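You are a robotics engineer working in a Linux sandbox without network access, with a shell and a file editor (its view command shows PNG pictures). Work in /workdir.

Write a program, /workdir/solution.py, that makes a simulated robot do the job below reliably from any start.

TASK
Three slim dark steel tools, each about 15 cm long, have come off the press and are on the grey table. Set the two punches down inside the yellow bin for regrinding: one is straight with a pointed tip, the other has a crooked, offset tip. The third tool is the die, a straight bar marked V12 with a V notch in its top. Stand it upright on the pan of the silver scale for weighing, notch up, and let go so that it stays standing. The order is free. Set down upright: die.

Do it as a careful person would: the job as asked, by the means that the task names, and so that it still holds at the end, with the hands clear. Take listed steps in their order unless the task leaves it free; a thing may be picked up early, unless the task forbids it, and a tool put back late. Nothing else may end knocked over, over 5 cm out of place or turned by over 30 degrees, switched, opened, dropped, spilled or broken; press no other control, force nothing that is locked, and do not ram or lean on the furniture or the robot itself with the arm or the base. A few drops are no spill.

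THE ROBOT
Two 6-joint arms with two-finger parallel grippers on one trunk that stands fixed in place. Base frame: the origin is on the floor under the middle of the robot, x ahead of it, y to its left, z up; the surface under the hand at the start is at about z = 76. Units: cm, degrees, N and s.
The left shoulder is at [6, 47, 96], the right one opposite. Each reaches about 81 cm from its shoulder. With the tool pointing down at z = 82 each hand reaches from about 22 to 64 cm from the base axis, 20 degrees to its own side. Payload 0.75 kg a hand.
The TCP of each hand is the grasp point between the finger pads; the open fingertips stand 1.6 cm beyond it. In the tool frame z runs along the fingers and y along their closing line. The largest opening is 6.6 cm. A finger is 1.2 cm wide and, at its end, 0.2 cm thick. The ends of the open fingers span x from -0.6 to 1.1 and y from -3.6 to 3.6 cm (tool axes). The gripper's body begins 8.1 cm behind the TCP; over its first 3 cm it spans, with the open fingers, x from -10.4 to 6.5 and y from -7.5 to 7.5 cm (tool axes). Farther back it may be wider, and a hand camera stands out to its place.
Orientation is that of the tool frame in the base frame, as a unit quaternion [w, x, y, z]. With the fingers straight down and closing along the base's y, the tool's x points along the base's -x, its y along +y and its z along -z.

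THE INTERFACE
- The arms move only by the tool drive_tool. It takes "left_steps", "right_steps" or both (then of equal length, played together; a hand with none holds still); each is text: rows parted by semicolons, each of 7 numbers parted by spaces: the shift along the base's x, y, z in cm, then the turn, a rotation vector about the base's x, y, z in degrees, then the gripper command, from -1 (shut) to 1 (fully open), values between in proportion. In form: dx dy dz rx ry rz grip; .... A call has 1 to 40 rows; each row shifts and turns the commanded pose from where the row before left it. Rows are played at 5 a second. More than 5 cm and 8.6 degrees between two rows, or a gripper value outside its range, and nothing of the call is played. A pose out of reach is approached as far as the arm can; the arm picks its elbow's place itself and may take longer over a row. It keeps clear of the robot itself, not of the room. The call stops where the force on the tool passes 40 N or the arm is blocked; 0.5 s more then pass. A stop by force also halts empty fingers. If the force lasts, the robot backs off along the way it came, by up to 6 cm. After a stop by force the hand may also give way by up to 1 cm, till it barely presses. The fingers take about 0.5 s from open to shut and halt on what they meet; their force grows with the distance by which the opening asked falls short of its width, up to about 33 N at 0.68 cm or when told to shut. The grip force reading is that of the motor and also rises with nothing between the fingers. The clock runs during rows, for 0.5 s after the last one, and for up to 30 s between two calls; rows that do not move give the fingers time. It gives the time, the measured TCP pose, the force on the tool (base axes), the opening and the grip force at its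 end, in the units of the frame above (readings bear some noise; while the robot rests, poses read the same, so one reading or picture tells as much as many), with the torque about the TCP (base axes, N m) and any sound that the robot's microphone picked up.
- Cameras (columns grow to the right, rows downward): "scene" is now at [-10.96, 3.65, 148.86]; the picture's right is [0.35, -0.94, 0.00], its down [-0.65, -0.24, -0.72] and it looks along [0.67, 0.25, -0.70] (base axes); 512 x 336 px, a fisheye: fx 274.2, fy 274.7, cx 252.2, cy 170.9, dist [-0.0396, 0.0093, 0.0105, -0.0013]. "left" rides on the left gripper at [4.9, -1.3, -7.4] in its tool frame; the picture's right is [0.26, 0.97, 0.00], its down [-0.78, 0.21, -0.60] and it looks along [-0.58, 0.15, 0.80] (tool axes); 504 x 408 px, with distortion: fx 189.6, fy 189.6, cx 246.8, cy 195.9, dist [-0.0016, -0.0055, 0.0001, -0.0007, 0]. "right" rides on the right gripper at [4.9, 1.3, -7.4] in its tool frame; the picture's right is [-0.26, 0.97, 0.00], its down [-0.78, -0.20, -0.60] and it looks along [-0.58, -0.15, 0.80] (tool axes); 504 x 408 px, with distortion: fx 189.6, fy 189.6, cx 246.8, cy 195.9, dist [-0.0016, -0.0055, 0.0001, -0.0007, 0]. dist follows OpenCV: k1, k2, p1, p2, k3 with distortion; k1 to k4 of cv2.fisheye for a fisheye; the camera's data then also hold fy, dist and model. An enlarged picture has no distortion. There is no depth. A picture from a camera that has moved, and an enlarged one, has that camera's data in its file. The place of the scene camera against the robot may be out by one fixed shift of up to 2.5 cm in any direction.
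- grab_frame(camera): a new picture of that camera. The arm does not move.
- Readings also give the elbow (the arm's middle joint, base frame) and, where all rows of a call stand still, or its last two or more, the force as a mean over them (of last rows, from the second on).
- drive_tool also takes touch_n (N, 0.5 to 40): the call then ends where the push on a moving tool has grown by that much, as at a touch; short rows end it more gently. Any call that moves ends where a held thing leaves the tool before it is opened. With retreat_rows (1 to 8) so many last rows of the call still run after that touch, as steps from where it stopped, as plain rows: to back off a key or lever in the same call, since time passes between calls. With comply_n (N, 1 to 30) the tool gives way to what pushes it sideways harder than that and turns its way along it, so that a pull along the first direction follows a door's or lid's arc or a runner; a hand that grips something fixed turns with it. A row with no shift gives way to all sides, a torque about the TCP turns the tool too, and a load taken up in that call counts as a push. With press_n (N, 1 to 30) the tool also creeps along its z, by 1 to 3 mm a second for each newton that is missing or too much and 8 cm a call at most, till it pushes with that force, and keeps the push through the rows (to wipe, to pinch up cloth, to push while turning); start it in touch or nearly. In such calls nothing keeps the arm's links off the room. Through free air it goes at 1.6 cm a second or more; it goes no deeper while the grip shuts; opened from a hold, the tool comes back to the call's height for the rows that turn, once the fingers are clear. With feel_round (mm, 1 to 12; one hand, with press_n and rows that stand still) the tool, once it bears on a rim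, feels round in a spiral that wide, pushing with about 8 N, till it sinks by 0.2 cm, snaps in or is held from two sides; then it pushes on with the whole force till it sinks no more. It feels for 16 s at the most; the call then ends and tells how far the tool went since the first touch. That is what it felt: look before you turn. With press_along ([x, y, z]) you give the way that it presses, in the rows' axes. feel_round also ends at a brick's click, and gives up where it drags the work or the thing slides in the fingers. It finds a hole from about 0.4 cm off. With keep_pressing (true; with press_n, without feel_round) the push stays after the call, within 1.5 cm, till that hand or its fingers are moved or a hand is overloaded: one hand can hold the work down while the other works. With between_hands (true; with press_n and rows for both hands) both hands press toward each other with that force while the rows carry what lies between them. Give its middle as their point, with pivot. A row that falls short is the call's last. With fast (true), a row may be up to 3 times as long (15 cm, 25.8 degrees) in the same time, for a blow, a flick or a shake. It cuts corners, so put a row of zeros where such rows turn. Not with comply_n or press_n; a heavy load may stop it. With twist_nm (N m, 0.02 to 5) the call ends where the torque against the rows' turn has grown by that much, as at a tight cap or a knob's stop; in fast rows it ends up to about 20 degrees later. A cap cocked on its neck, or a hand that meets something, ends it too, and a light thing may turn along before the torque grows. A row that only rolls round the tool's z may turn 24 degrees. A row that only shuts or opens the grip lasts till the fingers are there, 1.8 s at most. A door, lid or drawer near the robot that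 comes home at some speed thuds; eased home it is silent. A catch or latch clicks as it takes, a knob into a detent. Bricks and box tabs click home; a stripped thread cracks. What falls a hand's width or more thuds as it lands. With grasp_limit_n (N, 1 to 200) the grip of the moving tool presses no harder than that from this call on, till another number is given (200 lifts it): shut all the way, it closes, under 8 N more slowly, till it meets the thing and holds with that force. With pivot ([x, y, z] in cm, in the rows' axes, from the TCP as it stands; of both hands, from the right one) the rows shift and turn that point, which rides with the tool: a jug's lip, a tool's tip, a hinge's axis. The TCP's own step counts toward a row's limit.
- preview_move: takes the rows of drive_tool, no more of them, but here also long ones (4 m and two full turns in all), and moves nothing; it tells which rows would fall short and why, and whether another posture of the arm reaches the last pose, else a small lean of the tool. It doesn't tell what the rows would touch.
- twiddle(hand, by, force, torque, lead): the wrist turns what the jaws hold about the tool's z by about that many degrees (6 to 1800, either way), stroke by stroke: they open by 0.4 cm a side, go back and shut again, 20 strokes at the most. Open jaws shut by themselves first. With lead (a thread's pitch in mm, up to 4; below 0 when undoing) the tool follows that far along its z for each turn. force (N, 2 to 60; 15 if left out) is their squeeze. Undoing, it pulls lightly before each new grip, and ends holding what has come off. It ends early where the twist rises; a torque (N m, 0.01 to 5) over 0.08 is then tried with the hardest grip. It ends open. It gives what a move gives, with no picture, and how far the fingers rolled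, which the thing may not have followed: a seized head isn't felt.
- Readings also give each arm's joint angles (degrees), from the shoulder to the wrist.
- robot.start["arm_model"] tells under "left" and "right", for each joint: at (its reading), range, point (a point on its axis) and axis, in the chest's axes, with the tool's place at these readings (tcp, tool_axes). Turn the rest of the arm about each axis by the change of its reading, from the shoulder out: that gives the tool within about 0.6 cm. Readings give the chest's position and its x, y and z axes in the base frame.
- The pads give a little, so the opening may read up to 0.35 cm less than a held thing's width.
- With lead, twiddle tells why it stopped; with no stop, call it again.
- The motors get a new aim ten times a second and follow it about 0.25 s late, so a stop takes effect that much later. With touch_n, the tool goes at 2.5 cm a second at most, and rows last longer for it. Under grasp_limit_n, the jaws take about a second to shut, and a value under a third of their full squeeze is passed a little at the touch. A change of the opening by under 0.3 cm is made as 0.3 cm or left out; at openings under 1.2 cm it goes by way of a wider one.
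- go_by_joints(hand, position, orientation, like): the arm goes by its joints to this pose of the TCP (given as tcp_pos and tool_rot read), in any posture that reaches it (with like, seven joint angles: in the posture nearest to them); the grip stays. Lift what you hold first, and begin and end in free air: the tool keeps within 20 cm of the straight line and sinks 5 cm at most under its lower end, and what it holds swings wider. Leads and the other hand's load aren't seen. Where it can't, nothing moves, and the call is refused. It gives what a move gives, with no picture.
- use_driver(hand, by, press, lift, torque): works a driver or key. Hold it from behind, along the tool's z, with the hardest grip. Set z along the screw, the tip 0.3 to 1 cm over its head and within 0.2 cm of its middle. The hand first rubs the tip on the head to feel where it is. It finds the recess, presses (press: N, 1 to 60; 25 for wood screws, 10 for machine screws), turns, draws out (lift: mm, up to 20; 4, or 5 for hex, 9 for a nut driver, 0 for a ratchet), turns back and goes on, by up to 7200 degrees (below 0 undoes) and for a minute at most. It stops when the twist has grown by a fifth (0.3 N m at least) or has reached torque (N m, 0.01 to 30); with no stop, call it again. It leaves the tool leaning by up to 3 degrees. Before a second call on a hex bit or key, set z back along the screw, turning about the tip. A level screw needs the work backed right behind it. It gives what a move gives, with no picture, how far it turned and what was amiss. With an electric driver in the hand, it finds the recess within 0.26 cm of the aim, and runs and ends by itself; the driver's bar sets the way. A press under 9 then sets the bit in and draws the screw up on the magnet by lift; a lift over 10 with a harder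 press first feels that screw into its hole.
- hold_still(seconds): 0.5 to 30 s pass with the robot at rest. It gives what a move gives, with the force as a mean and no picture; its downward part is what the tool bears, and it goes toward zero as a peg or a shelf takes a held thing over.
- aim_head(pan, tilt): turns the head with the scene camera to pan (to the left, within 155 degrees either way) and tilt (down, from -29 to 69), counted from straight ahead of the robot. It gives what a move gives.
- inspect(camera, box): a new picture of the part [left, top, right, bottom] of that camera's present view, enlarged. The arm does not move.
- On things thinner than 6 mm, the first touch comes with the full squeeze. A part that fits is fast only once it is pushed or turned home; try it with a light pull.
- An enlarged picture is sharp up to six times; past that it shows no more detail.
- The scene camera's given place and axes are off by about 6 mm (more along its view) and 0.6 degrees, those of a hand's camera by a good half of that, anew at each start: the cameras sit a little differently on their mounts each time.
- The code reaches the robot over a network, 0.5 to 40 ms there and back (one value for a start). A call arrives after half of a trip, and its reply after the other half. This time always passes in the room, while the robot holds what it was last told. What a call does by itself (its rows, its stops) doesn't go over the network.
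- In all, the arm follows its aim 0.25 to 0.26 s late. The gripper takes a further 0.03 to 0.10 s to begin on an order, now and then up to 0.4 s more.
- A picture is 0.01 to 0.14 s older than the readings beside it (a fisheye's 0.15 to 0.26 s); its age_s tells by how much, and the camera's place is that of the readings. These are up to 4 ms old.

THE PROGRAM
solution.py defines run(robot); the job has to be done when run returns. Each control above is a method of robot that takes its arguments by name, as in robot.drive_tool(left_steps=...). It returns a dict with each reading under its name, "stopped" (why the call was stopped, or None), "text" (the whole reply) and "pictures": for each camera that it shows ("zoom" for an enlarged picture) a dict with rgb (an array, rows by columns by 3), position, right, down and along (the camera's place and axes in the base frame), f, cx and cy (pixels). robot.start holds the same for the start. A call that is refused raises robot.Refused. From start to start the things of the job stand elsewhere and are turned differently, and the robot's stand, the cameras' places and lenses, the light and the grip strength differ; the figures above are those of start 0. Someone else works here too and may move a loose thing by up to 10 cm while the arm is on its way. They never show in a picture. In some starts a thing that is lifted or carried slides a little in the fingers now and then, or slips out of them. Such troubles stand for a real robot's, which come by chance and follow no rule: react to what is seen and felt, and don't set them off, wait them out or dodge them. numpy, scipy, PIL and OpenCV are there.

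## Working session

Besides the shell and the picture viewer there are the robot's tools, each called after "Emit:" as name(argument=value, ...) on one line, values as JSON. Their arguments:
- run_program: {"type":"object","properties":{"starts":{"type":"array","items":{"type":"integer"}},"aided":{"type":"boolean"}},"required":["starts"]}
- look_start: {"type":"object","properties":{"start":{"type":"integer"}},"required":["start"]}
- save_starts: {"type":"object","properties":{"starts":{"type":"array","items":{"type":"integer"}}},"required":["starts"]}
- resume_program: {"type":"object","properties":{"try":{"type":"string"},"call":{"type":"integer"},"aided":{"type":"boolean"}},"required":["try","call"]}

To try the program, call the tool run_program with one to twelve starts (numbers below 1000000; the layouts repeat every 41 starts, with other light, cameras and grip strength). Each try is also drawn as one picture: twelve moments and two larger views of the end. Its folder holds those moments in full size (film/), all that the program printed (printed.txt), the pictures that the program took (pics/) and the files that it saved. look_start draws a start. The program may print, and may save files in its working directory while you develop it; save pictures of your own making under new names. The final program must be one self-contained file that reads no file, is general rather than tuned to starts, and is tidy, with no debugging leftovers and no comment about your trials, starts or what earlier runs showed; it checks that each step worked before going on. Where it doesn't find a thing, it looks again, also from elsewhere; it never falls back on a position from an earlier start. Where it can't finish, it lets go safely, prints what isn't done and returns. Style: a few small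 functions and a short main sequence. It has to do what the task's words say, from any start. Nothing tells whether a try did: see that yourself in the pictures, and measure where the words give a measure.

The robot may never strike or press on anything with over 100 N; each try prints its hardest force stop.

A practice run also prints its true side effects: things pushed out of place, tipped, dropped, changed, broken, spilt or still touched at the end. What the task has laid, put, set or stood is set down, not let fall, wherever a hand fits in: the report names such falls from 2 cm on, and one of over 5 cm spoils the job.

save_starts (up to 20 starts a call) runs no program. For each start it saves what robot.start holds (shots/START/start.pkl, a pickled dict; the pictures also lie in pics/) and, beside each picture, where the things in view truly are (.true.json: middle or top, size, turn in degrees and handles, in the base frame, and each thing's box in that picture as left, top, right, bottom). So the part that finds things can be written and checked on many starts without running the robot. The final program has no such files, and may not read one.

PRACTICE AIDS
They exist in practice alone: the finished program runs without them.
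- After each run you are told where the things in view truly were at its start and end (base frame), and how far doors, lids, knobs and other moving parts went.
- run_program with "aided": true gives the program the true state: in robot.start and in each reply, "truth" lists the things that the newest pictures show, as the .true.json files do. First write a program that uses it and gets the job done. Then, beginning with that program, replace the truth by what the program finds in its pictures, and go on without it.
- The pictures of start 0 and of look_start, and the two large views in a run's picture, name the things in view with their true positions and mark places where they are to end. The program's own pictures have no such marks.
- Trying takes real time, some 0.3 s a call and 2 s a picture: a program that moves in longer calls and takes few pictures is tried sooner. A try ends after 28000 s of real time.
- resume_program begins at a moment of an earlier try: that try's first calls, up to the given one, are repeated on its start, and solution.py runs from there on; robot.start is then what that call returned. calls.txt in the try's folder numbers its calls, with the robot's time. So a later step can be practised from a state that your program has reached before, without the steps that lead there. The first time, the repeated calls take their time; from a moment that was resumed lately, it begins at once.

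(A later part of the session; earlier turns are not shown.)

Emit:
run_program(starts=[134,136,137,138,139,141,143,144,145,146,147,148])

```text
start 134: the program ran to its end; ended at 394 s after 287 calls; force stops 0; side effects: none; picture: runs/032_start134/film.png
truly, at the start (base frame, cm): straight punch middle [36.0, 26.0, 76.7], turned -90.0 degrees; parts bin middle [36.0, 5.9, 82.2], turned 101.0 degrees; offset punch middle [31.5, -19.0, 76.7], turned -171.0 degrees; bending die middle [44.3, -20.0, 83.5], turned -164.0 degrees; parts scale pan top [64.8, -20.0, 77.8], turned -90.0 degrees
truly, at the end (base frame, cm): straight punch middle [36.5, 6.9, 77.1], turned 163.0 degrees; parts bin middle [36.0, 5.9, 82.2], turned 101.0 degrees; offset punch middle [37.2, 3.2, 78.0], turned -73.0 degrees; bending die middle [66.5, -18.0, 85.3], turned 86.0 degrees; parts scale pan top [64.8, -20.0, 77.8], turned -90.0 degrees; bend key middle [54.5, -40.0, 84.3], slid to -0.0 (shut 0.0, open 0.5); belt run key middle [54.5, -47.0, 84.3], slid to -0.0 (shut 0.0, open 0.5); angle bracket middle [56.8, 37.0, 78.7], turned -87.0 degrees; microfibre cloth middle [35.7, -54.2, 76.3], its own corners [[24.8, -42.9, 76.3], [24.3, -64.4, 76.4], [45.9, -65.0, 76.3], [46.4, -43.6, 76.4]], 100% lying open; control switch middle [63.2, -40.0, 84.7], turned to 45.0 degrees (shut -45.0, open 45.0); belt stop key middle [54.5, -54.0, 84.3], slid to -0.0 (shut 0.0, open 0.5); parts scale middle [63.0, -20.0, 76.9], turned -90.0 degrees; sanding block middle [65.0, 25.5, 77.5], turned -2.0 degrees; gauge slider middle [70.7, 9.6, 92.0], slid to 0.0 (shut 0.0, open 9.8)
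truly, parts that move: control switch turns from -45 (shut) to 45 (open) degrees: 45 at the start, 45 to 45 on the way, 45 at the end; belt stop key slides from 0 (shut) to 5 (open) mm: -0 at the start, -0 to -0 on the way, -0 at the end; parts scale tare button slides from 0 (shut) to 2 (open) mm: -0 at the start, -0 to -0 on the way, -0 at the end; belt run key slides from 0 (shut) to 5 (open) mm: -0 at the start, -0 to -0 on the way, -0 at the end; bend key slides from 0 (shut) to 5 (open) mm: -0 at the start, -0 to -0 on the way, -0 at the end; angle dial turns from -50 (shut) to 50 (open) degrees: -50 at the start, -50 to -50 on the way, -50 at the end; regrip switch turns from -45 (shut) to 45 (open) degrees: -45 at the start, -45 to -45 on the way, -45 at the end; back gauge switch turns from -45 (shut) to 45 (open) degrees: -45 at the start, -45 to -45 on the way, -45 at the end
the straight punch left the fingers
the straight punch left the fingers

start 136: the program ran to its end; ended at 302 s after 208 calls; force stops 1, the hardest at 40 N; side effects: none; picture: runs/032_start136/film.png
truly, at the start (base frame, cm): straight punch middle [36.0, 31.0, 76.7], turned -90.0 degrees; parts bin middle [41.8, 7.8, 82.2], turned -8.0 degrees; offset punch middle [31.5, -14.0, 76.7], turned -171.0 degrees; bending die middle [46.1, -19.7, 83.5], turned 0.0 degrees; parts scale pan top [64.8, -15.0, 77.8], turned -90.0 degrees; bend key middle [54.5, -35.0, 84.3], slid to -0.0 (shut 0.0, open 0.5); gauge slider middle [70.7, 14.6, 92.0], slid to 0.0 (shut 0.0, open 9.8)
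truly, at the end (base frame, cm): straight punch middle [41.6, 8.6, 77.1], turned 149.0 degrees; parts bin middle [41.8, 7.8, 82.2], turned -8.0 degrees; offset punch middle [46.2, 5.9, 77.1], turned 6.0 degrees; bending die middle [64.2, -13.7, 85.3], turned -51.0 degrees; parts scale pan top [64.8, -15.0, 77.8], turned -90.0 degrees; bend key middle [54.5, -35.0, 84.3], slid to -0.0 (shut 0.0, open 0.5); belt run key middle [54.5, -42.0, 84.3], slid to -0.0 (shut 0.0, open 0.5); microfibre cloth middle [35.7, -49.2, 76.3], its own corners [[24.8, -37.9, 76.3], [24.3, -59.4, 76.4], [45.9, -60.0, 76.3], [46.4, -38.6, 76.4]], 100% lying open; belt stop key middle [54.5, -49.0, 84.3], slid to -0.0 (shut 0.0, open 0.5); gauge slider middle [70.7, 14.6, 92.0], slid to 0.0 (shut 0.0, open 9.8); angle bracket middle [56.8, 42.0, 78.7], turned -87.0 degrees; angle dial middle [63.2, -43.5, 84.7], turned to -50.0 degrees (shut -50.0, open 50.0)
truly, parts that move: bend key slides from 0 (shut) to 5 (open) mm: -0 at the start, -0 to -0 on the way, -0 at the end; gauge slider slides from 0 (shut) to 98 (open) mm: 0 at the start, 0 to 0 on the way, 0 at the end; control switch turns from -45 (shut) to 45 (open) degrees: 45 at the start, 45 to 45 on the way, 45 at the end; angle dial turns from -50 (shut) to 50 (open) degrees: -50 at the start, -50 to -50 on the way, -50 at the end; counter reset key slides from 0 (shut) to 5 (open) mm: -0 at the start, -0 to -0 on the way, -0 at the end; belt run key slides from 0 (shut) to 5 (open) mm: -0 at the start, -0 to -0 on the way, -0 at the end; parts scale tare button slides from 0 (shut) to 2 (open) mm: -0 at the start, -0 to -0 on the way, -0 at the end; belt stop key slides from 0 (shut) to 5 (open) mm: -0 at the start, -0 to -0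 on the way, -0 at the end

start 137: the program ran to its end; ended at 288 s after 203 calls; force stops 0; side effects: none; picture: runs/032_start137/film.png
truly, at the start (base frame, cm): straight punch middle [36.0, 36.0, 76.7], turned -90.0 degrees; parts bin middle [35.1, 12.4, 82.2], turned 70.0 degrees; offset punch middle [31.5, -9.0, 76.7], turned -171.0 degrees; bending die middle [46.9, -12.5, 83.5], turned -61.0 degrees; parts scale pan top [64.8, -10.0, 77.8], turned -90.0 degrees; gauge slider middle [70.7, 19.7, 92.0], slid to 0.0 (shut 0.0, open 9.8); height gauge middle [65.8, 16.8, 85.8], turned -90.0 degrees; bend key middle [54.5, -30.0, 84.3], slid to -0.0 (shut 0.0, open 0.5); sanding block middle [65.0, 35.5, 77.5], turned -2.0 degrees; angle bracket middle [56.8, 47.0, 78.7], turned -87.0 degrees
truly, at the end (base frame, cm): straight punch middle [36.5, 12.4, 77.1], turned 24.0 degrees; parts bin middle [35.1, 12.4, 82.2], turned 70.0 degrees; offset punch middle [35.4, 8.0, 77.1], turned -137.0 degrees; bending die middle [64.2, -10.9, 85.3], turned -141.0 degrees; parts scale pan top [64.8, -10.0, 77.8], turned -90.0 degrees; belt run key middle [54.5, -37.0, 84.3], slid to -0.0 (shut 0.0, open 0.5); microfibre cloth middle [35.7, -44.2, 76.3], its own corners [[24.8, -32.9, 76.3], [24.3, -54.4, 76.4], [45.9, -55.0, 76.3], [46.5, -33.6, 76.4]], 100% lying open; belt stop key middle [54.5, -44.0, 84.3], slid to -0.0 (shut 0.0, open 0.5); parts scale tare button middle [54.4, -15.5, 77.9], slid to -0.0 (shut 0.0, open 0.2); control switch middle [63.2, -30.0, 84.7], turned to 45.0 degrees (shut -45.0, open 45.0); counter reset key middle [54.5, -51.0, 84.3], slid to -0.0 (shut 0.0, open 0.5); gauge slider middle [70.7, 19.7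, 92.0], slid to 0.0 (shut 0.0, open 9.8)
truly, parts that move: gauge slider slides from 0 (shut) to 98 (open) mm: 0 at the start, 0 to 0 on the way, 0 at the end; bend key slides from 0 (shut) to 5 (open) mm: -0 at the start, -0 to -0 on the way, -0 at the end; control switch turns from -45 (shut) to 45 (open) degrees: 45 at the start, 45 to 45 on the way, 45 at the end; angle dial turns from -50 (shut) to 50 (open) degrees: -50 at the start, -50 to -50 on the way, -50 at the end; counter reset key slides from 0 (shut) to 5 (open) mm: -0 at the start, -0 to -0 on the way, -0 at the end; belt run key slides from 0 (shut) to 5 (open) mm: -0 at the start, -0 to -0 on the way, -0 at the end; belt stop key slides from 0 (shut) to 5 (open) mm: -0 at the start, -0 to -0 on the way, -0 at the end; parts scale tare button slides from 0 (shut) to 2 (open) mm: -0 at the start, -0 to -0 on the way, -0 at the end

start 138: the program ran to its end; ended at 657 s after 470 calls; force stops 1, the hardest at 40 N; side effects: none; picture: runs/032_start138/film.png
truly, at the start (base frame, cm): straight punch middle [36.0, 36.0, 76.7], turned -90.0 degrees; parts bin middle [39.9, 12.8, 82.2], turned -97.0 degrees; offset punch middle [31.5, -9.0, 76.7], turned -171.0 degrees; bending die middle [46.5, -17.8, 83.5], turned 161.0 degrees; parts scale pan top [64.8, -10.0, 77.8], turned -90.0 degrees; gauge slider middle [70.7, 19.7, 92.0], slid to 0.0 (shut 0.0, open 9.8); height gauge middle [65.8, 16.8, 85.8], turned -90.0 degrees; sanding block middle [65.0, 35.5, 77.5], turned -2.0 degrees; angle bracket middle [56.8, 47.0, 78.7], turned -87.0 degrees; bend key middle [54.5, -30.0, 84.3], slid to -0.0 (shut 0.0, open 0.5); parts scale tare button middle [54.4,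 -15.5, 77.9], slid to -0.0 (shut 0.0, open 0.2)
truly, at the end (base frame, cm): straight punch middle [40.9, 12.5, 77.1], turned 126.0 degrees; parts bin middle [39.9, 12.8, 82.2], turned -97.0 degrees; offset punch middle [41.0, 11.7, 78.6], turned -62.0 degrees; bending die middle [61.8, -12.0, 85.3], turned -154.0 degrees; parts scale pan top [64.8, -10.0, 77.8], turned -90.0 degrees; belt run key middle [54.5, -37.0, 84.3], slid to -0.0 (shut 0.0, open 0.5); microfibre cloth middle [35.7, -44.2, 76.3], its own corners [[24.8, -32.9, 76.3], [24.3, -54.4, 76.4], [45.9, -55.0, 76.3], [46.5, -33.6, 76.4]], 100% lying open; belt stop key middle [54.5, -44.0, 84.3], slid to -0.0 (shut 0.0, open 0.5); parts scale tare button middle [54.4, -15.5, 77.9], slid to -0.0 (shut 0.0, open 0.2); control switch middle [63.2, -30.0, 84.7], turned to 45.0 degrees (shut -45.0, open 45.0); angle dial middle [63.2, -38.5, 84.7], turned to -50.0 degrees (shut -50.0, open 50.0); counter reset key middle [54.5, -51.0, 84.3], slid to -0.0 (shut 0.0, open 0.5); gauge slider middle [70.7, 19.7, 92.0], slid to 0.0 (shut 0.0, open 9.8)
truly, parts that move: gauge slider slides from 0 (shut) to 98 (open) mm: 0 at the start, 0 to 0 on the way, 0 at the end; bend key slides from 0 (shut) to 5 (open) mm: -0 at the start, -0 to -0 on the way, -0 at the end; parts scale tare button slides from 0 (shut) to 2 (open) mm: -0 at the start, -0 to -0 on the way, -0 at the end; control switch turns from -45 (shut) to 45 (open) degrees: 45 at the start, 45 to 45 on the way, 45 at the end; angle dial turns from -50 (shut) to 50 (open) degrees: -50 at the start, -50 to -50 on the way, -50 at the end; belt stop key slides from 0 (shut) to 5 (open) mm: -0 at the start, -0 to -0 on the way, -0 at the end; counter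 reset key slides from 0 (shut) to 5 (open) mm: -0 at the start, -0 to -0 on the way, -0 at the end; belt run key slides from 0 (shut) to 5 (open) mm: -0 at the start, -0 to -0 on the way, -0 at the end
the die left the fingers
the die is not where it was
the die is not where it was
the die left the fingers
the die is not where it was
the die left the fingers
the die is not where it was

start 139: the program ran to its end; ended at 286 s after 206 calls; force stops 0; side effects: none; picture: runs/032_start139/film.png
truly, at the start (base frame, cm): straight punch middle [36.0, 26.0, 76.7], turned -90.0 degrees; parts bin middle [29.5, 2.5, 82.2], turned 5.0 degrees; offset punch middle [31.5, -19.0, 76.7], turned -171.0 degrees; bending die middle [39.7, -32.9, 83.5], turned -116.0 degrees; parts scale pan top [64.8, -20.0, 77.8], turned -90.0 degrees; bend key middle [54.5, -40.0, 84.3], slid to -0.0 (shut 0.0, open 0.5); parts scale tare button middle [54.4, -25.5, 77.9], slid to -0.0 (shut 0.0, open 0.2)
truly, at the end (base frame, cm): straight punch middle [30.8, 2.4, 77.1], turned 158.0 degrees; parts bin middle [29.5, 2.5, 82.2], turned 5.0 degrees; offset punch middle [26.6, 2.3, 77.1], turned 116.0 degrees; bending die middle [65.8, -21.6, 85.3], turned -50.0 degrees; parts scale pan top [64.8, -20.0, 77.8], turned -90.0 degrees; bend key middle [54.5, -40.0, 84.3], slid to -0.0 (shut 0.0, open 0.5); belt run key middle [54.5, -47.0, 84.3], slid to -0.0 (shut 0.0, open 0.5); angle bracket middle [56.8, 37.0, 78.7], turned -87.0 degrees; microfibre cloth middle [35.7, -54.2, 76.3], its own corners [[24.8, -42.9, 76.3], [24.3, -64.4, 76.4], [45.9, -65.0, 76.3], [46.5, -43.6, 76.4]], 100% lying open; control switch middle [63.2, -40.0, 84.7], turned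 to 45.0 degrees (shut -45.0, open 45.0); belt stop key middle [54.5, -54.0, 84.3], slid to -0.0 (shut 0.0, open 0.5); parts scale middle [63.0, -20.0, 76.9], turned -90.0 degrees
truly, parts that move: bend key slides from 0 (shut) to 5 (open) mm: -0 at the start, -0 to -0 on the way, -0 at the end; parts scale tare button slides from 0 (shut) to 2 (open) mm: -0 at the start, -0 to -0 on the way, -0 at the end; control switch turns from -45 (shut) to 45 (open) degrees: 45 at the start, 45 to 45 on the way, 45 at the end; belt run key slides from 0 (shut) to 5 (open) mm: -0 at the start, -0 to -0 on the way, -0 at the end; belt stop key slides from 0 (shut) to 5 (open) mm: -0 at the start, -0 to -0 on the way, -0 at the end; angle dial turns from -50 (shut) to 50 (open) degrees: -50 at the start, -50 to -50 on the way, -50 at the end; regrip switch turns from -45 (shut) to 45 (open) degrees: -45 at the start, -45 to -45 on the way, -45 at the end; counter reset key slides from 0 (shut) to 5 (open) mm: -0 at the start, -0 to -0 on the way, -0 at the end

start 141: the program ran to its end; ended at 312 s after 219 calls; force stops 0; side effects: none; picture: runs/032_start141/film.png
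truly, at the start (base frame, cm): straight punch middle [36.0, 36.0, 76.7], turned -90.0 degrees; parts bin middle [35.9, 12.3, 82.2], turned 174.0 degrees; offset punch middle [31.5, -9.0, 76.7], turned -171.0 degrees; bending die middle [37.1, -6.2, 83.5], turned -90.0 degrees; parts scale pan top [64.8, -10.0, 77.8], turned -90.0 degrees; gauge slider middle [70.7, 19.6, 92.0], slid to 0.0 (shut 0.0, open 9.8); parts scale tare button middle [54.4, -15.5, 77.9], slid to -0.0 (shut 0.0, open 0.2); bend key middle [54.5, -30.0, 84.3], slid to -0.0 (shut 0.0, open 0.5); height gauge middle [65.8, 16.7, 85.8], turned -90.0 degrees; sanding block middle [65.0, 35.5, 77.5], turned -2.0 degrees; belt run key middle [54.5, -37.0, 84.3], slid to -0.0 (shut 0.0, open 0.5)
truly, at the end (base frame, cm): straight punch middle [35.2, 13.7, 77.1], turned -67.0 degrees; parts bin middle [35.9, 12.3, 82.2], turned 174.0 degrees; offset punch middle [39.1, 11.4, 77.1], turned 2.0 degrees; bending die middle [63.9, -11.2, 85.3], turned -69.0 degrees; parts scale pan top [64.8, -10.0, 77.8], turned -90.0 degrees; belt run key middle [54.5, -37.0, 84.3], slid to -0.0 (shut 0.0, open 0.5); microfibre cloth middle [35.7, -44.2, 76.3], its own corners [[24.8, -32.9, 76.3], [24.3, -54.4, 76.4], [45.9, -55.0, 76.3], [46.4, -33.6, 76.4]], 100% lying open; belt stop key middle [54.5, -44.0, 84.3], slid to -0.0 (shut 0.0, open 0.5); parts scale tare button middle [54.4, -15.5, 77.9], slid to -0.0 (shut 0.0, open 0.2); control switch middle [63.2, -30.0, 84.7], turned to 45.0 degrees (shut -45.0, open 45.0); counter reset key middle [54.5, -51.0, 84.3], slid to -0.0 (shut 0.0, open 0.5); angle dial middle [63.2, -38.5, 84.7], turned to -50.0 degrees (shut -50.0, open 50.0); gauge slider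 middle [70.7, 19.6, 92.0], slid to 0.0 (shut 0.0, open 9.8); regrip switch middle [63.2, -47.0, 84.7], turned to -45.0 degrees (shut -45.0, open 45.0)
truly, parts that move: gauge slider slides from 0 (shut) to 98 (open) mm: 0 at the start, 0 to 0 on the way, 0 at the end; parts scale tare button slides from 0 (shut) to 2 (open) mm: -0 at the start, -0 to -0 on the way, -0 at the end; bend key slides from 0 (shut) to 5 (open) mm: -0 at the start, -0 to -0 on the way, -0 at the end; belt run key slides from 0 (shut) to 5 (open) mm: -0 at the start, -0 to -0 on the way, -0 at the end; control switch turns from -45 (shut) to 45 (open) degrees: 45 at the start, 45 to 45 on the way, 45 at the end; angle dial turns from -50 (shut) to 50 (open) degrees: -50 at the start, -50 to -50 on the way, -50 at the end; regrip switch turns from -45 (shut) to 45 (open) degrees: -45 at the start, -45 to -45 on the way, -45 at the end; belt stop key slides from 0 (shut) to 5 (open) mm: -0 at the start, -0 to -0 on the way, -0 at the end
the straight punch has been moved

start 143: the program ran to its end; ended at 294 s after 205 calls; force stops 0; side effects: none; picture: runs/032_start143/film.png
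truly, at the start (base frame, cm): straight punch middle [36.0, 31.0, 76.7], turned -90.0 degrees; parts bin middle [32.5, 6.0, 82.2], turned 83.0 degrees; offset punch middle [31.5, -14.0, 76.7], turned -171.0 degrees; bending die middle [47.0, -23.5, 83.5], turned 143.0 degrees; parts scale pan top [64.8, -15.0, 77.8], turned -90.0 degrees; parts scale tare button middle [54.4, -20.5, 77.9], slid to -0.0 (shut 0.0, open 0.2); bend key middle [54.5, -35.0, 84.3], slid to -0.0 (shut 0.0, open 0.5)
truly, at the end (base frame, cm): straight punch middle [31.5, 6.7, 77.1], turned -103.0 degrees; parts bin middle [32.5, 6.0, 82.2], turned 83.0 degrees; offset punch middle [32.6, 7.5, 78.6], turned 58.0 degrees; bending die middle [65.1, -14.2, 85.3], turned 111.0 degrees; parts scale pan top [64.8, -15.0, 77.8], turned -90.0 degrees; bend key middle [54.5, -35.0, 84.3], slid to -0.0 (shut 0.0, open 0.5); belt run key middle [54.5, -42.0, 84.3], slid to -0.0 (shut 0.0, open 0.5); microfibre cloth middle [35.7, -49.2, 76.3], its own corners [[24.8, -37.9, 76.3], [24.3, -59.4, 76.4], [45.9, -60.0, 76.3], [46.4, -38.6, 76.4]], 100% lying open; belt stop key middle [54.5, -49.0, 84.3], slid to -0.0 (shut 0.0, open 0.5); control switch middle [63.2, -35.0, 84.7], turned to 45.0 degrees (shut -45.0, open 45.0); angle dial middle [63.2, -43.5, 84.7], turned to -50.0 degrees (shut -50.0, open 50.0); angle bracket middle [56.8, 42.0, 78.7], turned -87.0 degrees; gauge slider middle [70.7, 14.6, 92.0], slid to 0.0 (shut 0.0, open 9.8); counter reset key middle [54.5, -56.0, 84.3], slid to -0.0 (shut 0.0, open 0.5)
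truly, parts that move: parts scale tare button slides from 0 (shut) to 2 (open) mm: -0 at the start, -0 to -0 on the way, -0 at the end; bend key slides from 0 (shut) to 5 (open) mm: -0 at the start, -0 to -0 on the way, -0 at the end; belt run key slides from 0 (shut) to 5 (open) mm: -0 at the start, -0 to -0 on the way, -0 at the end; control switch turns from -45 (shut) to 45 (open) degrees: 45 at the start, 45 to 45 on the way, 45 at the end; angle dial turns from -50 (shut) to 50 (open) degrees: -50 at the start, -50 to -50 on the way, -50 at the end; gauge slider slides from 0 (shut) to 98 (open) mm: 0 at the start, 0 to 0 on the way, 0 at the end; belt stop key slides from 0 (shut) to 5 (open) mm: -0 at the start, -0 to -0 on the way, -0 at the end; regrip switch turns from -45 (shut) to 45 (open) degrees: -45 at the start, -45 to -45 on the way, -45 at the end

start 144: the program ran to its end; ended at 359 s after 241 calls; force stops 0; side effects: none; picture: runs/032_start144/film.png
truly, at the start (base frame, cm): straight punch middle [41.0, 31.0, 76.7], turned -90.0 degrees; parts bin middle [40.1, 7.2, 82.2], turned 174.0 degrees; offset punch middle [36.5, -14.0, 76.7], turned -171.0 degrees; bending die middle [48.8, -21.2, 83.5], turned -90.0 degrees; parts scale pan top [69.8, -15.0, 77.8], turned -90.0 degrees
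truly, at the end (base frame, cm): straight punch middle [39.5, 9.2, 77.1], turned 156.0 degrees; parts bin middle [40.1, 7.2, 82.2], turned 175.0 degrees; offset punch middle [41.1, 7.1, 78.6], turned -20.0 degrees; bending die middle [66.9, -15.8, 85.3], turned -69.0 degrees; parts scale pan top [69.8, -15.0, 77.8], turned -90.0 degrees; microfibre cloth middle [40.7, -49.2, 76.3], its own corners [[29.8, -37.9, 76.3], [29.3, -59.4, 76.4], [50.9, -60.0, 76.3], [51.5, -38.6, 76.4]], 100% lying open; belt run key middle [59.5, -42.0, 84.3], slid to -0.0 (shut 0.0, open 0.5); belt stop key middle [59.5, -49.0, 84.3], slid to -0.0 (shut 0.0, open 0.5); control switch middle [68.2, -35.0, 84.7], turned to 45.0 degrees (shut -45.0, open 45.0)
truly, parts that move: bend key slides from 0 (shut) to 5 (open) mm: -0 at the start, -0 to -0 on the way, -0 at the end; control switch turns from -45 (shut) to 45 (open) degrees: 45 at the start, 45 to 45 on the way, 45 at the end; belt run key slides from 0 (shut) to 5 (open) mm: -0 at the start, -0 to -0 on the way, -0 at the end; parts scale tare button slides from 0 (shut) to 2 (open) mm: -0 at the start, -0 to -0 on the way, -0 at the end; belt stop key slides from 0 (shut) to 5 (open) mm: -0 at the start, -0 to -0 on the way, -0 at the end; angle dial turns from -50 (shut) to 50 (open) degrees: -50 at the start, -50 to -50 on the way, -50 at the end; counter reset key slides from 0 (shut) to 5 (open) mm: -0 at the start, -0 to -0 on the way, -0 at the end; regrip switch turns from -45 (shut) to 45 (open) degrees: -45 at the start, -45 to -45 on the way, -45 at the end
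the straight punch is not where it was

start 145: the program ran to its end; ended at 307 s after 209 calls; force stops 0; side effects: none; picture: runs/032_start145/film.png
truly, at the start (base frame, cm): straight punch middle [36.0, 36.0, 76.7], turned -90.0 degrees; parts bin middle [31.4, 9.3, 82.2], turned 81.0 degrees; offset punch middle [31.5, -9.0, 76.7], turned -171.0 degrees; bending die middle [29.6, -21.7, 83.5], turned 146.0 degrees; parts scale pan top [64.8, -10.0, 77.8], turned -90.0 degrees; parts scale tare button middle [54.4, -15.5, 77.9], slid to -0.0 (shut 0.0, open 0.2); bend key middle [54.5, -30.0, 84.3], slid to -0.0 (shut 0.0, open 0.5); gauge slider middle [70.7, 19.7, 92.0], slid to 0.0 (shut 0.0, open 9.8); belt run key middle [54.5, -37.0, 84.3], slid to -0.0 (shut 0.0, open 0.5)
truly, at the end (base frame, cm): straight punch middle [30.5, 8.4, 77.1], turned -89.0 degrees; parts bin middle [31.4, 9.4, 82.2], turned 82.0 degrees; offset punch middle [27.4, 11.8, 77.1], turned 9.0 degrees; bending die middle [61.9, -9.8, 85.3], turned 28.0 degrees; parts scale pan top [64.8, -10.0, 77.8], turned -90.0 degrees; belt run key middle [54.5, -37.0, 84.3], slid to -0.0 (shut 0.0, open 0.5); microfibre cloth middle [35.7, -44.2, 76.3], its own corners [[24.8, -32.9, 76.3], [24.3, -54.4, 76.4], [45.9, -55.0, 76.3], [46.5, -33.6, 76.4]], 100% lying open; belt stop key middle [54.5, -44.0, 84.3], slid to -0.0 (shut 0.0, open 0.5); parts scale tare button middle [54.4, -15.5, 77.9], slid to -0.0 (shut 0.0, open 0.2); control switch middle [63.2, -30.0, 84.7], turned to 45.0 degrees (shut -45.0, open 45.0); counter reset key middle [54.5, -51.0, 84.3], slid to -0.0 (shut 0.0, open 0.5); angle dial middle [63.2, -38.5, 84.7], turned to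 -50.0 degrees (shut -50.0, open 50.0); gauge slider middle [70.7, 19.7, 92.0], slid to 0.0 (shut 0.0, open 9.8)
truly, parts that move: parts scale tare button slides from 0 (shut) to 2 (open) mm: -0 at the start, -0 to -0 on the way, -0 at the end; bend key slides from 0 (shut) to 5 (open) mm: -0 at the start, -0 to -0 on the way, -0 at the end; gauge slider slides from 0 (shut) to 98 (open) mm: 0 at the start, 0 to 0 on the way, 0 at the end; belt run key slides from 0 (shut) to 5 (open) mm: -0 at the start, -0 to -0 on the way, -0 at the end; control switch turns from -45 (shut) to 45 (open) degrees: 45 at the start, 45 to 45 on the way, 45 at the end; angle dial turns from -50 (shut) to 50 (open) degrees: -50 at the start, -50 to -50 on the way, -50 at the end; regrip switch turns from -45 (shut) to 45 (open) degrees: -45 at the start, -45 to -45 on the way, -45 at the end; belt stop key slides from 0 (shut) to 5 (open) mm: -0 at the start, -0 to -0 on the way, -0 at the end

start 146: the program ran to its end; ended at 392 s after 254 calls; force stops 1, the hardest at 40 N; side effects: none; picture: runs/032_start146/film.png
truly, at the start (base frame, cm): straight punch middle [36.0, 31.0, 76.7], turned -90.0 degrees; parts bin middle [38.4, 8.8, 82.2], turned 4.0 degrees; offset punch middle [31.5, -14.0, 76.7], turned -171.0 degrees; bending die middle [39.2, -18.9, 83.5], turned 3.0 degrees; parts scale pan top [64.8, -15.0, 77.8], turned -90.0 degrees; parts scale tare button middle [54.4, -20.5, 77.9], slid to -0.0 (shut 0.0, open 0.2); bend key middle [54.5, -35.0, 84.3], slid to -0.0 (shut 0.0, open 0.5)
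truly, at the end (base frame, cm): straight punch middle [38.1, 8.5, 77.1], turned -119.0 degrees; parts bin middle [38.4, 8.8, 82.2], turned 4.0 degrees; offset punch middle [41.8, 6.5, 77.1], turned -15.0 degrees; bending die middle [66.5, -13.9, 85.3], turned -51.0 degrees; parts scale pan top [64.8, -15.0, 77.8], turned -90.0 degrees; bend key middle [54.5, -35.0, 84.3], slid to -0.0 (shut 0.0, open 0.5); belt run key middle [54.5, -42.0, 84.3], slid to -0.0 (shut 0.0, open 0.5); parts scale tare button middle [54.4, -20.5, 77.9], slid to -0.0 (shut 0.0, open 0.2); microfibre cloth middle [35.7, -49.2, 76.3], its own corners [[24.8, -37.9, 76.3], [24.3, -59.4, 76.4], [45.9, -60.0, 76.3], [46.5, -38.6, 76.4]], 100% lying open; belt stop key middle [54.5, -49.0, 84.3], slid to -0.0 (shut 0.0, open 0.5); control switch middle [63.2, -35.0, 84.7], turned to 45.0 degrees (shut -45.0, open 45.0); angle bracket middle [56.8, 42.0, 78.7], turned -87.0 degrees; angle dial middle [63.2, -43.5, 84.7], turned to -50.0 degrees (shut -50.0, open 50.0); gauge slider middle [70.7, 14.7, 92.0], slid to 0.0 (shut 0.0, open 9.8); counter reset key middle [54.5, -56.0, 84.3], slid to -0.0 (shut 0.0, open 0.5); sanding block middle [65.0, 30.5, 77.5], turned -2.0 degrees
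truly, parts that move: parts scale tare button slides from 0 (shut) to 2 (open) mm: -0 at the start, -0 to -0 on the way, -0 at the end; bend key slides from 0 (shut) to 5 (open) mm: -0 at the start, -0 to -0 on the way, -0 at the end; control switch turns from -45 (shut) to 45 (open) degrees: 45 at the start, 45 to 45 on the way, 45 at the end; angle dial turns from -50 (shut) to 50 (open) degrees: -50 at the start, -50 to -50 on the way, -50 at the end; gauge slider slides from 0 (shut) to 98 (open) mm: 0 at the start, 0 to 0 on the way, 0 at the end; belt stop key slides from 0 (shut) to 5 (open) mm: -0 at the start, -0 to -0 on the way, -0 at the end; counter reset key slides from 0 (shut) to 5 (open) mm: -0 at the start, -0 to -0 on the way, -0 at the end; belt run key slides from 0 (shut) to 5 (open) mm: -0 at the start, -0 to -0 on the way, -0 at the end
the offset punch left the fingers

start 147: the program ran to its end; ended at 1124 s after 902 calls; force stops 0; side effects: die12 tipped; picture: runs/032_start147/film.png
truly, at the start (base frame, cm): straight punch middle [36.0, 31.0, 76.7], turned -90.0 degrees; parts bin middle [38.0, 4.7, 82.2], turned -79.0 degrees; offset punch middle [31.5, -14.0, 76.7], turned -171.0 degrees; bending die middle [28.2, -28.6, 83.5], turned 79.0 degrees; parts scale pan top [64.8, -15.0, 77.8], turned -90.0 degrees; bend key middle [54.5, -35.0, 84.3], slid to -0.0 (shut 0.0, open 0.5); parts scale tare button middle [54.4, -20.5, 77.9], slid to -0.0 (shut 0.0, open 0.2); control switch middle [63.2, -35.0, 84.7], turned to 45.0 degrees (shut -45.0, open 45.0); parts scale middle [63.0, -15.0, 76.9], turned -90.0 degrees; microfibre cloth middle [35.7, -49.2, 76.3], its own corners [[24.8, -37.9, 76.3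], [24.3, -59.4, 76.4], [45.9, -60.0, 76.3], [46.5, -38.6, 76.4]], 100% lying open
truly, at the end (base frame, cm): straight punch middle [39.2, 4.6, 77.1], turned -55.0 degrees; parts bin middle [38.0, 4.7, 82.2], turned -79.0 degrees; offset punch middle [35.9, 6.9, 78.5], turned 86.0 degrees; bending die middle [25.1, -31.0, 76.7], turned -145.0 degrees; parts scale pan top [64.8, -15.0, 77.8], turned -90.0 degrees; belt run key middle [54.5, -42.0, 84.3], slid to -0.0 (shut 0.0, open 0.5); parts scale tare button middle [54.4, -20.5, 77.9], slid to -0.0 (shut 0.0, open 0.2); microfibre cloth middle [35.7, -49.2, 76.3], its own corners [[24.8, -37.9, 76.3], [24.3, -59.4, 76.4], [45.9, -60.0, 76.3], [46.5, -38.6, 76.4]], 100% lying open; belt stop key middle [54.5, -49.0, 84.3], slid to -0.0 (shut 0.0, open 0.5); control switch middle [63.2, -35.0, 84.7], turned to 45.0 degrees (shut -45.0, open 45.0); angle dial middle [63.2, -43.5, 84.7], turned to -50.0 degrees (shut -50.0, open 50.0); angle bracket middle [56.8, 42.0, 78.7], turned -87.0 degrees; gauge slider middle [70.7, 14.7, 92.0], slid to 0.0 (shut 0.0, open 9.8); counter reset key middle [54.5, -56.0, 84.3], slid to -0.0 (shut 0.0, open 0.5); parts scale middle [63.0, -15.0, 76.9], turned -90.0 degrees
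truly, parts that move: bend key slides from 0 (shut) to 5 (open) mm: -0 at the start, -0 to -0 on the way, -0 at the end; parts scale tare button slides from 0 (shut) to 2 (open) mm: -0 at the start, -0 to -0 on the way, -0 at the end; control switch turns from -45 (shut) to 45 (open) degrees: 45 at the start, 45 to 45 on the way, 45 at the end; belt stop key slides from 0 (shut) to 5 (open) mm: -0 at the start, -0 to -0 on the way, -0 at the end; angle dial turns from -50 (shut) to 50 (open) degrees: -50 at the start, -50 to -50 on the way, -50 at the end; gauge slider slides from 0 (shut) to 98 (open) mm: 0 at the start, 0 to 0 on the way, 0 at the end; counter reset key slides from 0 (shut) to 5 (open) mm: -0 at the start, -0 to -0 on the way, -0 at the end; belt run key slides from 0 (shut) to 5 (open) mm: -0 at the start, -0 to -0 on the way, -0 at the end
the die left the fingers
the die is nowhere to be seen
the offset punch left the fingers
the die is not where it was
the die is nowhere to be seen
Not done: the die is not seen in its place.

start 148: the program ran to its end; ended at 322 s after 229 calls; force stops 0; side effects: none; picture: runs/032_start148/film.png
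truly, at the start (base frame, cm): straight punch middle [36.0, 36.0, 76.7], turned -90.0 degrees; parts bin middle [38.3, 13.4, 82.2], turned 90.0 degrees; offset punch middle [31.5, -9.0, 76.7], turned -171.0 degrees; bending die middle [42.6, -14.3, 83.5], turned -175.0 degrees; parts scale pan top [64.8, -10.0, 77.8], turned -90.0 degrees; gauge slider middle [70.7, 19.7, 92.0], slid to 0.0 (shut 0.0, open 9.8); height gauge middle [65.8, 16.8, 85.8], turned -90.0 degrees; parts scale tare button middle [54.4, -15.5, 77.9], slid to -0.0 (shut 0.0, open 0.2); bend key middle [54.5, -30.0, 84.3], slid to -0.0 (shut 0.0, open 0.5); sanding block middle [65.0, 35.5, 77.5], turned -2.0 degrees
truly, at the end (base frame, cm): straight punch middle [39.2, 12.4, 77.1], turned -15.0 degrees; parts bin middle [38.3, 13.4, 82.2], turned 90.0 degrees; offset punch middle [39.8, 16.1, 77.1], turned -31.0 degrees; bending die middle [62.8, -12.0, 85.3], turned 131.0 degrees; parts scale pan top [64.8, -10.0, 77.8], turned -90.0 degrees; belt run key middle [54.5, -37.0, 84.3], slid to -0.0 (shut 0.0, open 0.5); microfibre cloth middle [35.7, -44.2, 76.3], its own corners [[24.8, -32.9, 76.3], [24.3, -54.4, 76.4], [45.9, -55.0, 76.3], [46.5, -33.6, 76.4]], 100% lying open; belt stop key middle [54.5, -44.0, 84.3], slid to -0.0 (shut 0.0, open 0.5); parts scale tare button middle [54.4, -15.5, 77.9], slid to -0.0 (shut 0.0, open 0.2); control switch middle [63.2, -30.0, 84.7], turned to 45.0 degrees (shut -45.0, open 45.0); counter reset key middle [54.5, -51.0, 84.3], slid to -0.0 (shut 0.0, open 0.5); gauge slider middle [70.7, 19.7, 92.0], slid to 0.0 (shut 0.0, open 9.8)
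truly, parts that move: gauge slider slides from 0 (shut) to 98 (open) mm: 0 at the start, 0 to 0 on the way, 0 at the end; parts scale tare button slides from 0 (shut) to 2 (open) mm: -0 at the start, -0 to -0 on the way, -0 at the end; bend key slides from 0 (shut) to 5 (open) mm: -0 at the start, -0 to -0 on the way, -0 at the end; control switch turns from -45 (shut) to 45 (open) degrees: 45 at the start, 45 to 45 on the way, 45 at the end; angle dial turns from -50 (shut) to 50 (open) degrees: -50 at the start, -50 to -50 on the way, -50 at the end; counter reset key slides from 0 (shut) to 5 (open) mm: -0 at the start, -0 to -0 on the way, -0 at the end; belt stop key slides from 0 (shut) to 5 (open) mm: -0 at the start, -0 to -0 on the way, -0 at the end; belt run key slides from 0 (shut) to 5 (open) mm: -0 at the start, -0 to -0 on the way, -0 at the end
the die left the fingers
```

View /workdir/runs/032_start147/film.png

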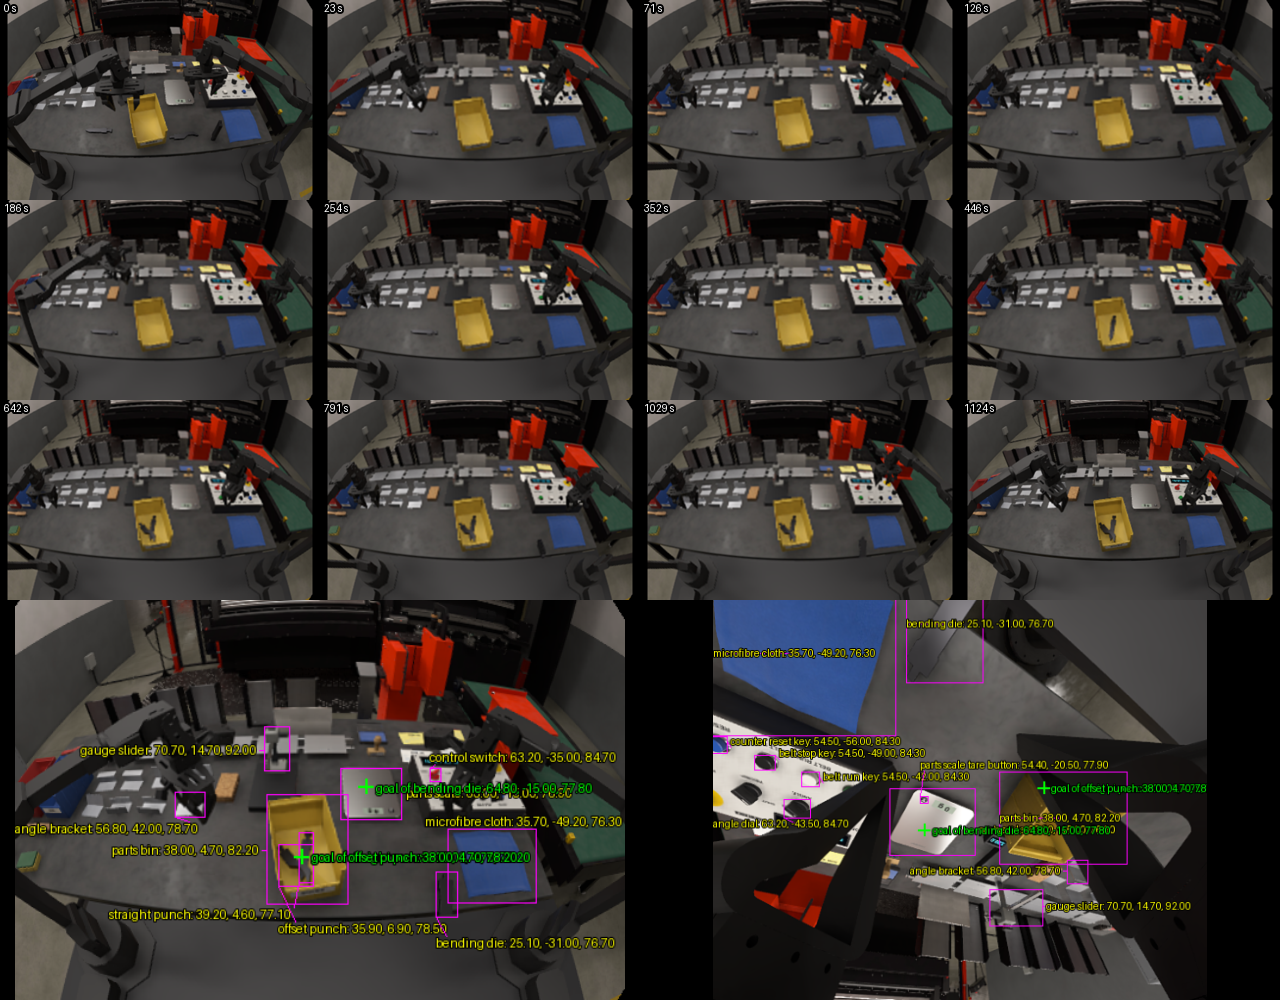

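```bash
cd /workdir && ls runs/032_start147 && ls runs/032_start147/pics | wc -l && head -130 runs/032_start147/calls.txt | cut -c1-150 | awk 'NR>38' ; cat devwrap.py; cat rep.py; cat ev.sh
```

```text
calls.txt
film
film.png
pics
printed.txt
solution.py
1492
39 55.2 s drive_tool
40 55.2 s inspect
41 55.3 s inspect
42 55.4 s inspect
43 55.9 s inspect
44 59.2 s drive_tool
45 60.0 s drive_tool
46 61.5 s drive_tool
47 63.7 s drive_tool
48 65.8 s drive_tool
49 67.2 s drive_tool
50 71.4 s drive_tool
51 76.2 s drive_tool
52 76.2 s inspect
53 76.2 s inspect
54 76.3 s inspect
55 76.3 s inspect
56 76.4 s inspect
57 76.4 s inspect
58 76.5 s inspect
59 76.5 s inspect
60 76.6 s inspect
61 76.6 s inspect
62 76.7 s inspect
63 76.8 s inspect
64 76.9 s inspect
65 77.4 s inspect
66 111.2 s drive_tool
67 114.4 s drive_tool
68 114.5 s inspect
69 114.5 s inspect
70 114.6 s inspect
71 115.7 s inspect
72 115.7 s inspect
73 118.8 s inspect
74 118.8 s inspect
75 118.9 s inspect
76 120.3 s inspect
77 120.4 s inspect
78 120.5 s inspect
79 124.3 s drive_tool
80 124.3 s inspect
81 124.3 s inspect
82 124.5 s inspect
83 125.8 s inspect
84 125.8 s inspect
85 125.9 s inspect
86 128.9 s inspect
87 129.0 s inspect
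88 129.0 s inspect
89 130.4 s inspect
90 130.4 s inspect
91 130.5 s inspect
92 134.6 s drive_tool
93 134.7 s inspect
94 134.7 s inspect
95 134.8 s inspect
96 136.3 s inspect
97 136.4 s inspect
98 141.6 s drive_tool
99 141.7 s inspect
100 141.7 s inspect
101 141.8 s inspect
102 143.1 s inspect
103 143.2 s inspect
104 143.2 s inspect
105 146.8 s inspect
106 146.9 s inspect
107 148.0 s inspect
108 148.1 s inspect
109 148.1 s inspect
110 152.3 s drive_tool
111 152.4 s inspect
112 152.4 s inspect
113 152.5 s inspect
114 153.3 s inspect
115 153.4 s inspect
116 153.4 s inspect
117 162.6 s drive_tool
118 168.6 s drive_tool
119 168.7 s inspect
120 168.7 s inspect
121 168.8 s inspect
122 170.0 s inspect
123 170.1 s inspect
124 170.1 s inspect
125 173.6 s inspect
126 173.6 s inspect
127 173.7 s inspect
128 175.0 s inspect
129 177.0 s drive_tool
130 177.0 s inspect


import pickle as _pickle, time as _time, traceback as _tb, os as _os
_D={'looks':[],'truth':{},'n':0,'k':0,'t':0}
_out=open('dbg.txt','w')
def _p(*a): print('[%3d %5.1f]'%(_D['n'],_D['t']),*a,file=_out,flush=True)
_print=print
_N={'bin':'parts bin','die':'bending die','scale':'parts scale pan'}
# test harness: opens the fingers in the middle of a carry. key = rounded true bin place -> {thing: (phase, row)}
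_DROPS={}
def _drop(k):
    plan=_D.get('drop')
    if not plan: return k
    h='left' if 'left_steps' in k else 'right'; rows=[r.split() for r in k[h+'_steps'].split(';')]
    if plan[0]>=len(rows): plan[0]-=len(rows); return k
    n=plan[0]; _D['drop']=None; _p('DROP on purpose')
    rows=rows[:n]+[rows[n][:6]+['1']]+[['0']*6+['1']]*2+[['0']*6+['-1']]*5
    return dict(k,**{h+'_steps':';'.join(' '.join(r) for r in rows[-40:])})
class _Log:
    def __init__(s,robot): s._r=robot; s._L=[('start',{},robot.start)]; s.start=robot.start; s.Refused=robot.Refused
    def __getattr__(s,name):
        f=getattr(s._r,name)
        def call(**k):
            if name=='drive_tool': k=_drop(k)
            o=f(**k); _D['n']+=1; _D['t']=o.get('time_s',_D['t'])
            for t in o.get('truth') or []: _D['truth'][t['name']]=t
            c=dict(o); c['pictures']={n:dict(p,rgb=cv2.imencode('.png',p['rgb'])[1]) for n,p in (o.get('pictures') or {}).items()}
            s._L.append((name,k,c))
            if name=='drive_tool':
                h='left' if 'left_steps' in k else 'right'; rows=np.array([r.split() for r in k[h+'_steps'].split(';')],float)
                _p('   ',h[0],len(rows),'d',np.round(rows[:,:6].sum(0),1),'at',np.round(o[h+'_tcp_pos'],1),'q',np.round(o[h+'_joint angles'])[[3,4,5,6]],'F',np.round(o[h+'_ft_force']),'w',o[h+'_grip_width'],o[h+'_grip_force'],('STOP '+o['stopped'][:90]) if o['stopped'] else '',[l for l in o['text'].split('\n') if 'sound' in l or 'heard' in l] or '')
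            return o
        return call
def _show(sights,tag):
    ims={}
    for view,t in sights:
        if t.pose is None: continue
        key=(round(view.f,2),tuple(np.round(view.mount[:3,2],4)),id(view.carrier))
        if key not in ims:
            im=np.clip(view.rgb[...,::-1]*1.7,0,255).astype(np.uint8); im[view.hidden>0,2]=80; ims[key]=im
        P,N,off,cl=edge_offsets(view,t,4.)
        for q,o,c in zip(view.pixels(P),off,cl): cv2.circle(ims[key],tuple(np.int32(q*16)),16,(0,255,0) if c>.4 and abs(o)<1.5 else (0,0,255),-1,cv2.LINE_AA,4)
    M=np.zeros((512,512*len(ims),3),np.uint8)
    for i,im in enumerate(ims.values()): M[:im.shape[0],512*i:512*i+im.shape[1]]=im
    if ims: cv2.imwrite('o%03d_%s.jpg'%(_D['n'],tag),M,[1,88])
def _desc(t):
    if t.pose is None: return t.name+' none'
    T=_D['truth'].get(_N.get(t.name,t.name),{}); c=T.get('centre') or T.get('top')
    s='%s at %s az %.0f lean %.1f low %.2f'%(t.name,np.round(t.pose[:3,3],1),bearing(t.pose[:3,1 if t.stands else 0]),np.degrees(np.arccos(min(1,abs(t.pose[2,0])))),t.corners[:,2].min())
    if t.stands: s+=' ax %s'%np.round(np.degrees(t.pose[:2,0]),1)
    return s+' | TRUE %s yaw %s tilt %s low %s'%(c,T.get('yaw'),T.get('tilt'),(T.get('foot_top_z') or [0])[0])
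_fit,_best=fit,best_fit
def fit(sights,reach,bodies=None):
    _fit(sights,reach,bodies); _D['sights']=sights
def best_fit(thing,trials,reach,support=None):
    S=_best(thing,trials,reach,support); _D['score']=match(S); _D['trials']=trials; return S
def _wrap(name):
    f=getattr(Cell,name)
    def g(self,*a):
        if name.startswith('look') : _D['looks'].append(dict(name=name,args=[getattr(x,'side',None) or x.name for x in a],first=_D['n']+1,head=self.head.pose,things={t.name:(t.pose,t.doubt) for t in (*self.landmarks,self.die,*self.punches)},arms={x.side:({k:v for k,v in x.reply.items() if k!='pictures'},x.error,x.bias,x.load and x.load.name,x.opening) for x in self.arms}))
        t0=_time.process_time(); r=f(self,*a)
        if name.startswith('look'): _D['looks'][-1].update(last=_D['n'],truth=dict(_D['truth']))
        pass; arms=[x for x in a if isinstance(x,Arm)]; things=[x for x in a if isinstance(x,Thing)] or [arms[0].load if name=='look_at_load' else self.bin]
        S=_D.get('sights',[]); t=things[0]
        if name=='orient':
            _p('  orient',' '.join('%.2f'%match([s]) for s in S),'head',np.round(step_between(self.head_as_read,self.head.pose),1),*[np.round(step_between(x.read,x.pose),1) for x in arms])
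            if len(arms)==2 and not arms[0].load and not arms[1].load: _show(S,name)
            return r
        if name=='search_for':
            _p(name,r,'%.2f'%_D['score'],_desc(t),'%.1fs'%(_time.process_time()-t0)); return r
        if name=='look_in_bin':
            _p(name,len(self.covered)/4,'shown %.2f'%r); v=self.hand_view(self.bin,arms[0]); im=np.clip(v.rgb[...,::-1]*1.4,0,255).astype(np.uint8)
            for q in v.pixels(apply(self.bin.pose,self.covered)): cv2.circle(im,tuple(np.int32(q)),0,(0,0,255),-1)
            cv2.imwrite('o%03d_%s.jpg'%(_D['n'],name),im); return r
        _p(name,r if not isinstance(r,float) else '%.2f'%r,'%.2f'%_D['score'],[round(float(match([s])),2) for s in S if s[1] is t and t.pose is not None],_desc(t),*[np.round(step_between(x.read,x.pose),1) for x in arms],'%.1fs'%(_time.process_time()-t0))
        _show([s for s in S if s[1] is t]+[s for s in S if s[0].carrier is not self.head and s[1] is not t],name)
        return r
    setattr(Cell,name,g)
for _n in ('orient','search_for','look_at','look_at_load','look_in_bin'): _wrap(_n)
def _trace(name):
    f=globals()[name]
    def g(*a,**k):
        _p('>>',name,*[getattr(x,'side',None) or getattr(x,'name','') for x in a])
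        if name in ('lay_in_bin','stand_on_pan') and _DROPS.get(a[1].load.name): _D['drop']=[_DROPS[a[1].load.name].pop(0)]
        try: return f(*a,**k)
        except Trouble as e: _p('!! TROUBLE',e); raise
    globals()[name]=g
for _n in ('pick','lay_in_bin','stand_on_pan','carry_to_pan','let_go','put_back','punch_in_bin','die_on_pan','swing_plumb','rake'):
    if _n in globals(): _trace(_n)
_plan=plan_laying
def plan_laying(cell,arm,punch,held,near=None,freedom=1.0):
    r=_plan(cell,arm,punch,held,near,freedom)
    if freedom<0.3:
        laid=r[1]@r[3]
        _p('   plan cost %.1f mid %.1f gap %.2f sink %.1f walls %.1f'%(r[0],laid[2,3]-TABLE,apply(laid,punch.shape.corners)[:,2].min()-TABLE-BIN_FLOOR,r[2][2,3]-r[1][2,3],clearance(apply(r[1][None],hand_points(arm,RELEASE_OPENING)),blocks(cell))[0]))
    return r
_run=run
def run(robot):
    L=_Log(robot)
    np.set_printoptions(precision=2,suppress=True,linewidth=170)
    _r=np.random.default_rng(int(abs(robot.start['left_tcp_pos'][0])*1e4+robot.start['pictures']['scene']['f']*100))
    for _name,(_lo,_hi) in globals().get('_TEST',{}).items(): _DROPS[_name]=[int(_r.integers(_lo,_hi))]
    _p('drops',_DROPS)
    try: _run(L)
    finally: _p('cpu',_time.process_time()); _pickle.dump(L._L,open('log.pkl','wb')); _pickle.dump(_D['looks'],open('looks.pkl','wb'))
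from dev import *
def dec(o): return dict(o,pictures={n:dict(p,rgb=cv2.imdecode(p['rgb'],1) if p['rgb'].ndim<3 else p['rgb']) for n,p in o['pictures'].items()})
class Stub:
    """serves recorded pictures between calls first..last, nearest box first"""
    def __init__(s,L): s.L=L; s.start=L[0][2]; s.span=(1,len(L))
    def aim_head(s,**k): pass
    def grab_frame(s,**k): return dec([o for n,_,o in s.L if n=='grab_frame'][0])
    def inspect(s,camera,box):
        c=[(np.abs(np.subtract(k['box'],box)).sum(),i) for i,(n,k,o) in enumerate(s.L) if n=='inspect' and k['camera']==camera and s.span[0]<=i<=s.span[1]]
        if not c: c=[(-i,i) for i,(n,k,o) in enumerate(s.L) if n=='inspect' and k['camera']==camera and i<=s.span[1]]
        return dec(s.L[min(c)[1]][2])
def truth_at(L,n):
    T={}
    for _,_,o in L[:n+1]:
        for t in o.get('truth') or []: T[t['name']]=t
    return T
def at_call(L,n,last):
    c=Cell(Stub(L)); c.robot.span=(n+1,last)
    for a in c.arms: a.reply=L[n][2]
    return c
def restore(L,k):
    c=Cell(Stub(L)); c.robot.span=(k['first'],k['last']); c.head.pose=k['head']
    N={t.name:t for t in (*c.landmarks,c.die,*c.punches)}
    for n,(p,d) in k['things'].items(): N[n].pose=N[n].expected=p; N[n].doubt=d
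    for a in c.arms:
        a.reply,a.error,a.bias,l,a.opening=k['arms'][a.side]; a.load=N[l] if l else None; N[a.side]=a
    return c,[N[x] for x in k['args']]
def looks(run): return pickle.load(open(f'/workdir/runs/{run}/looks.pkl','rb'))
#!/bin/bash
# ev.sh run [from to] : event lines of a run's dbg.txt
grep -v '  orient' runs/$1/dbg.txt | grep -v '^\[.*\]     [lr] ' | awk -v a=${2:-0} -v b=${3:-99999} '{n=substr($0,2)+0} n>=a&&n<=b' | sed 's/ [0-9.]*s$//; s/  */ /g' | cut -c1-${W:-190}
```

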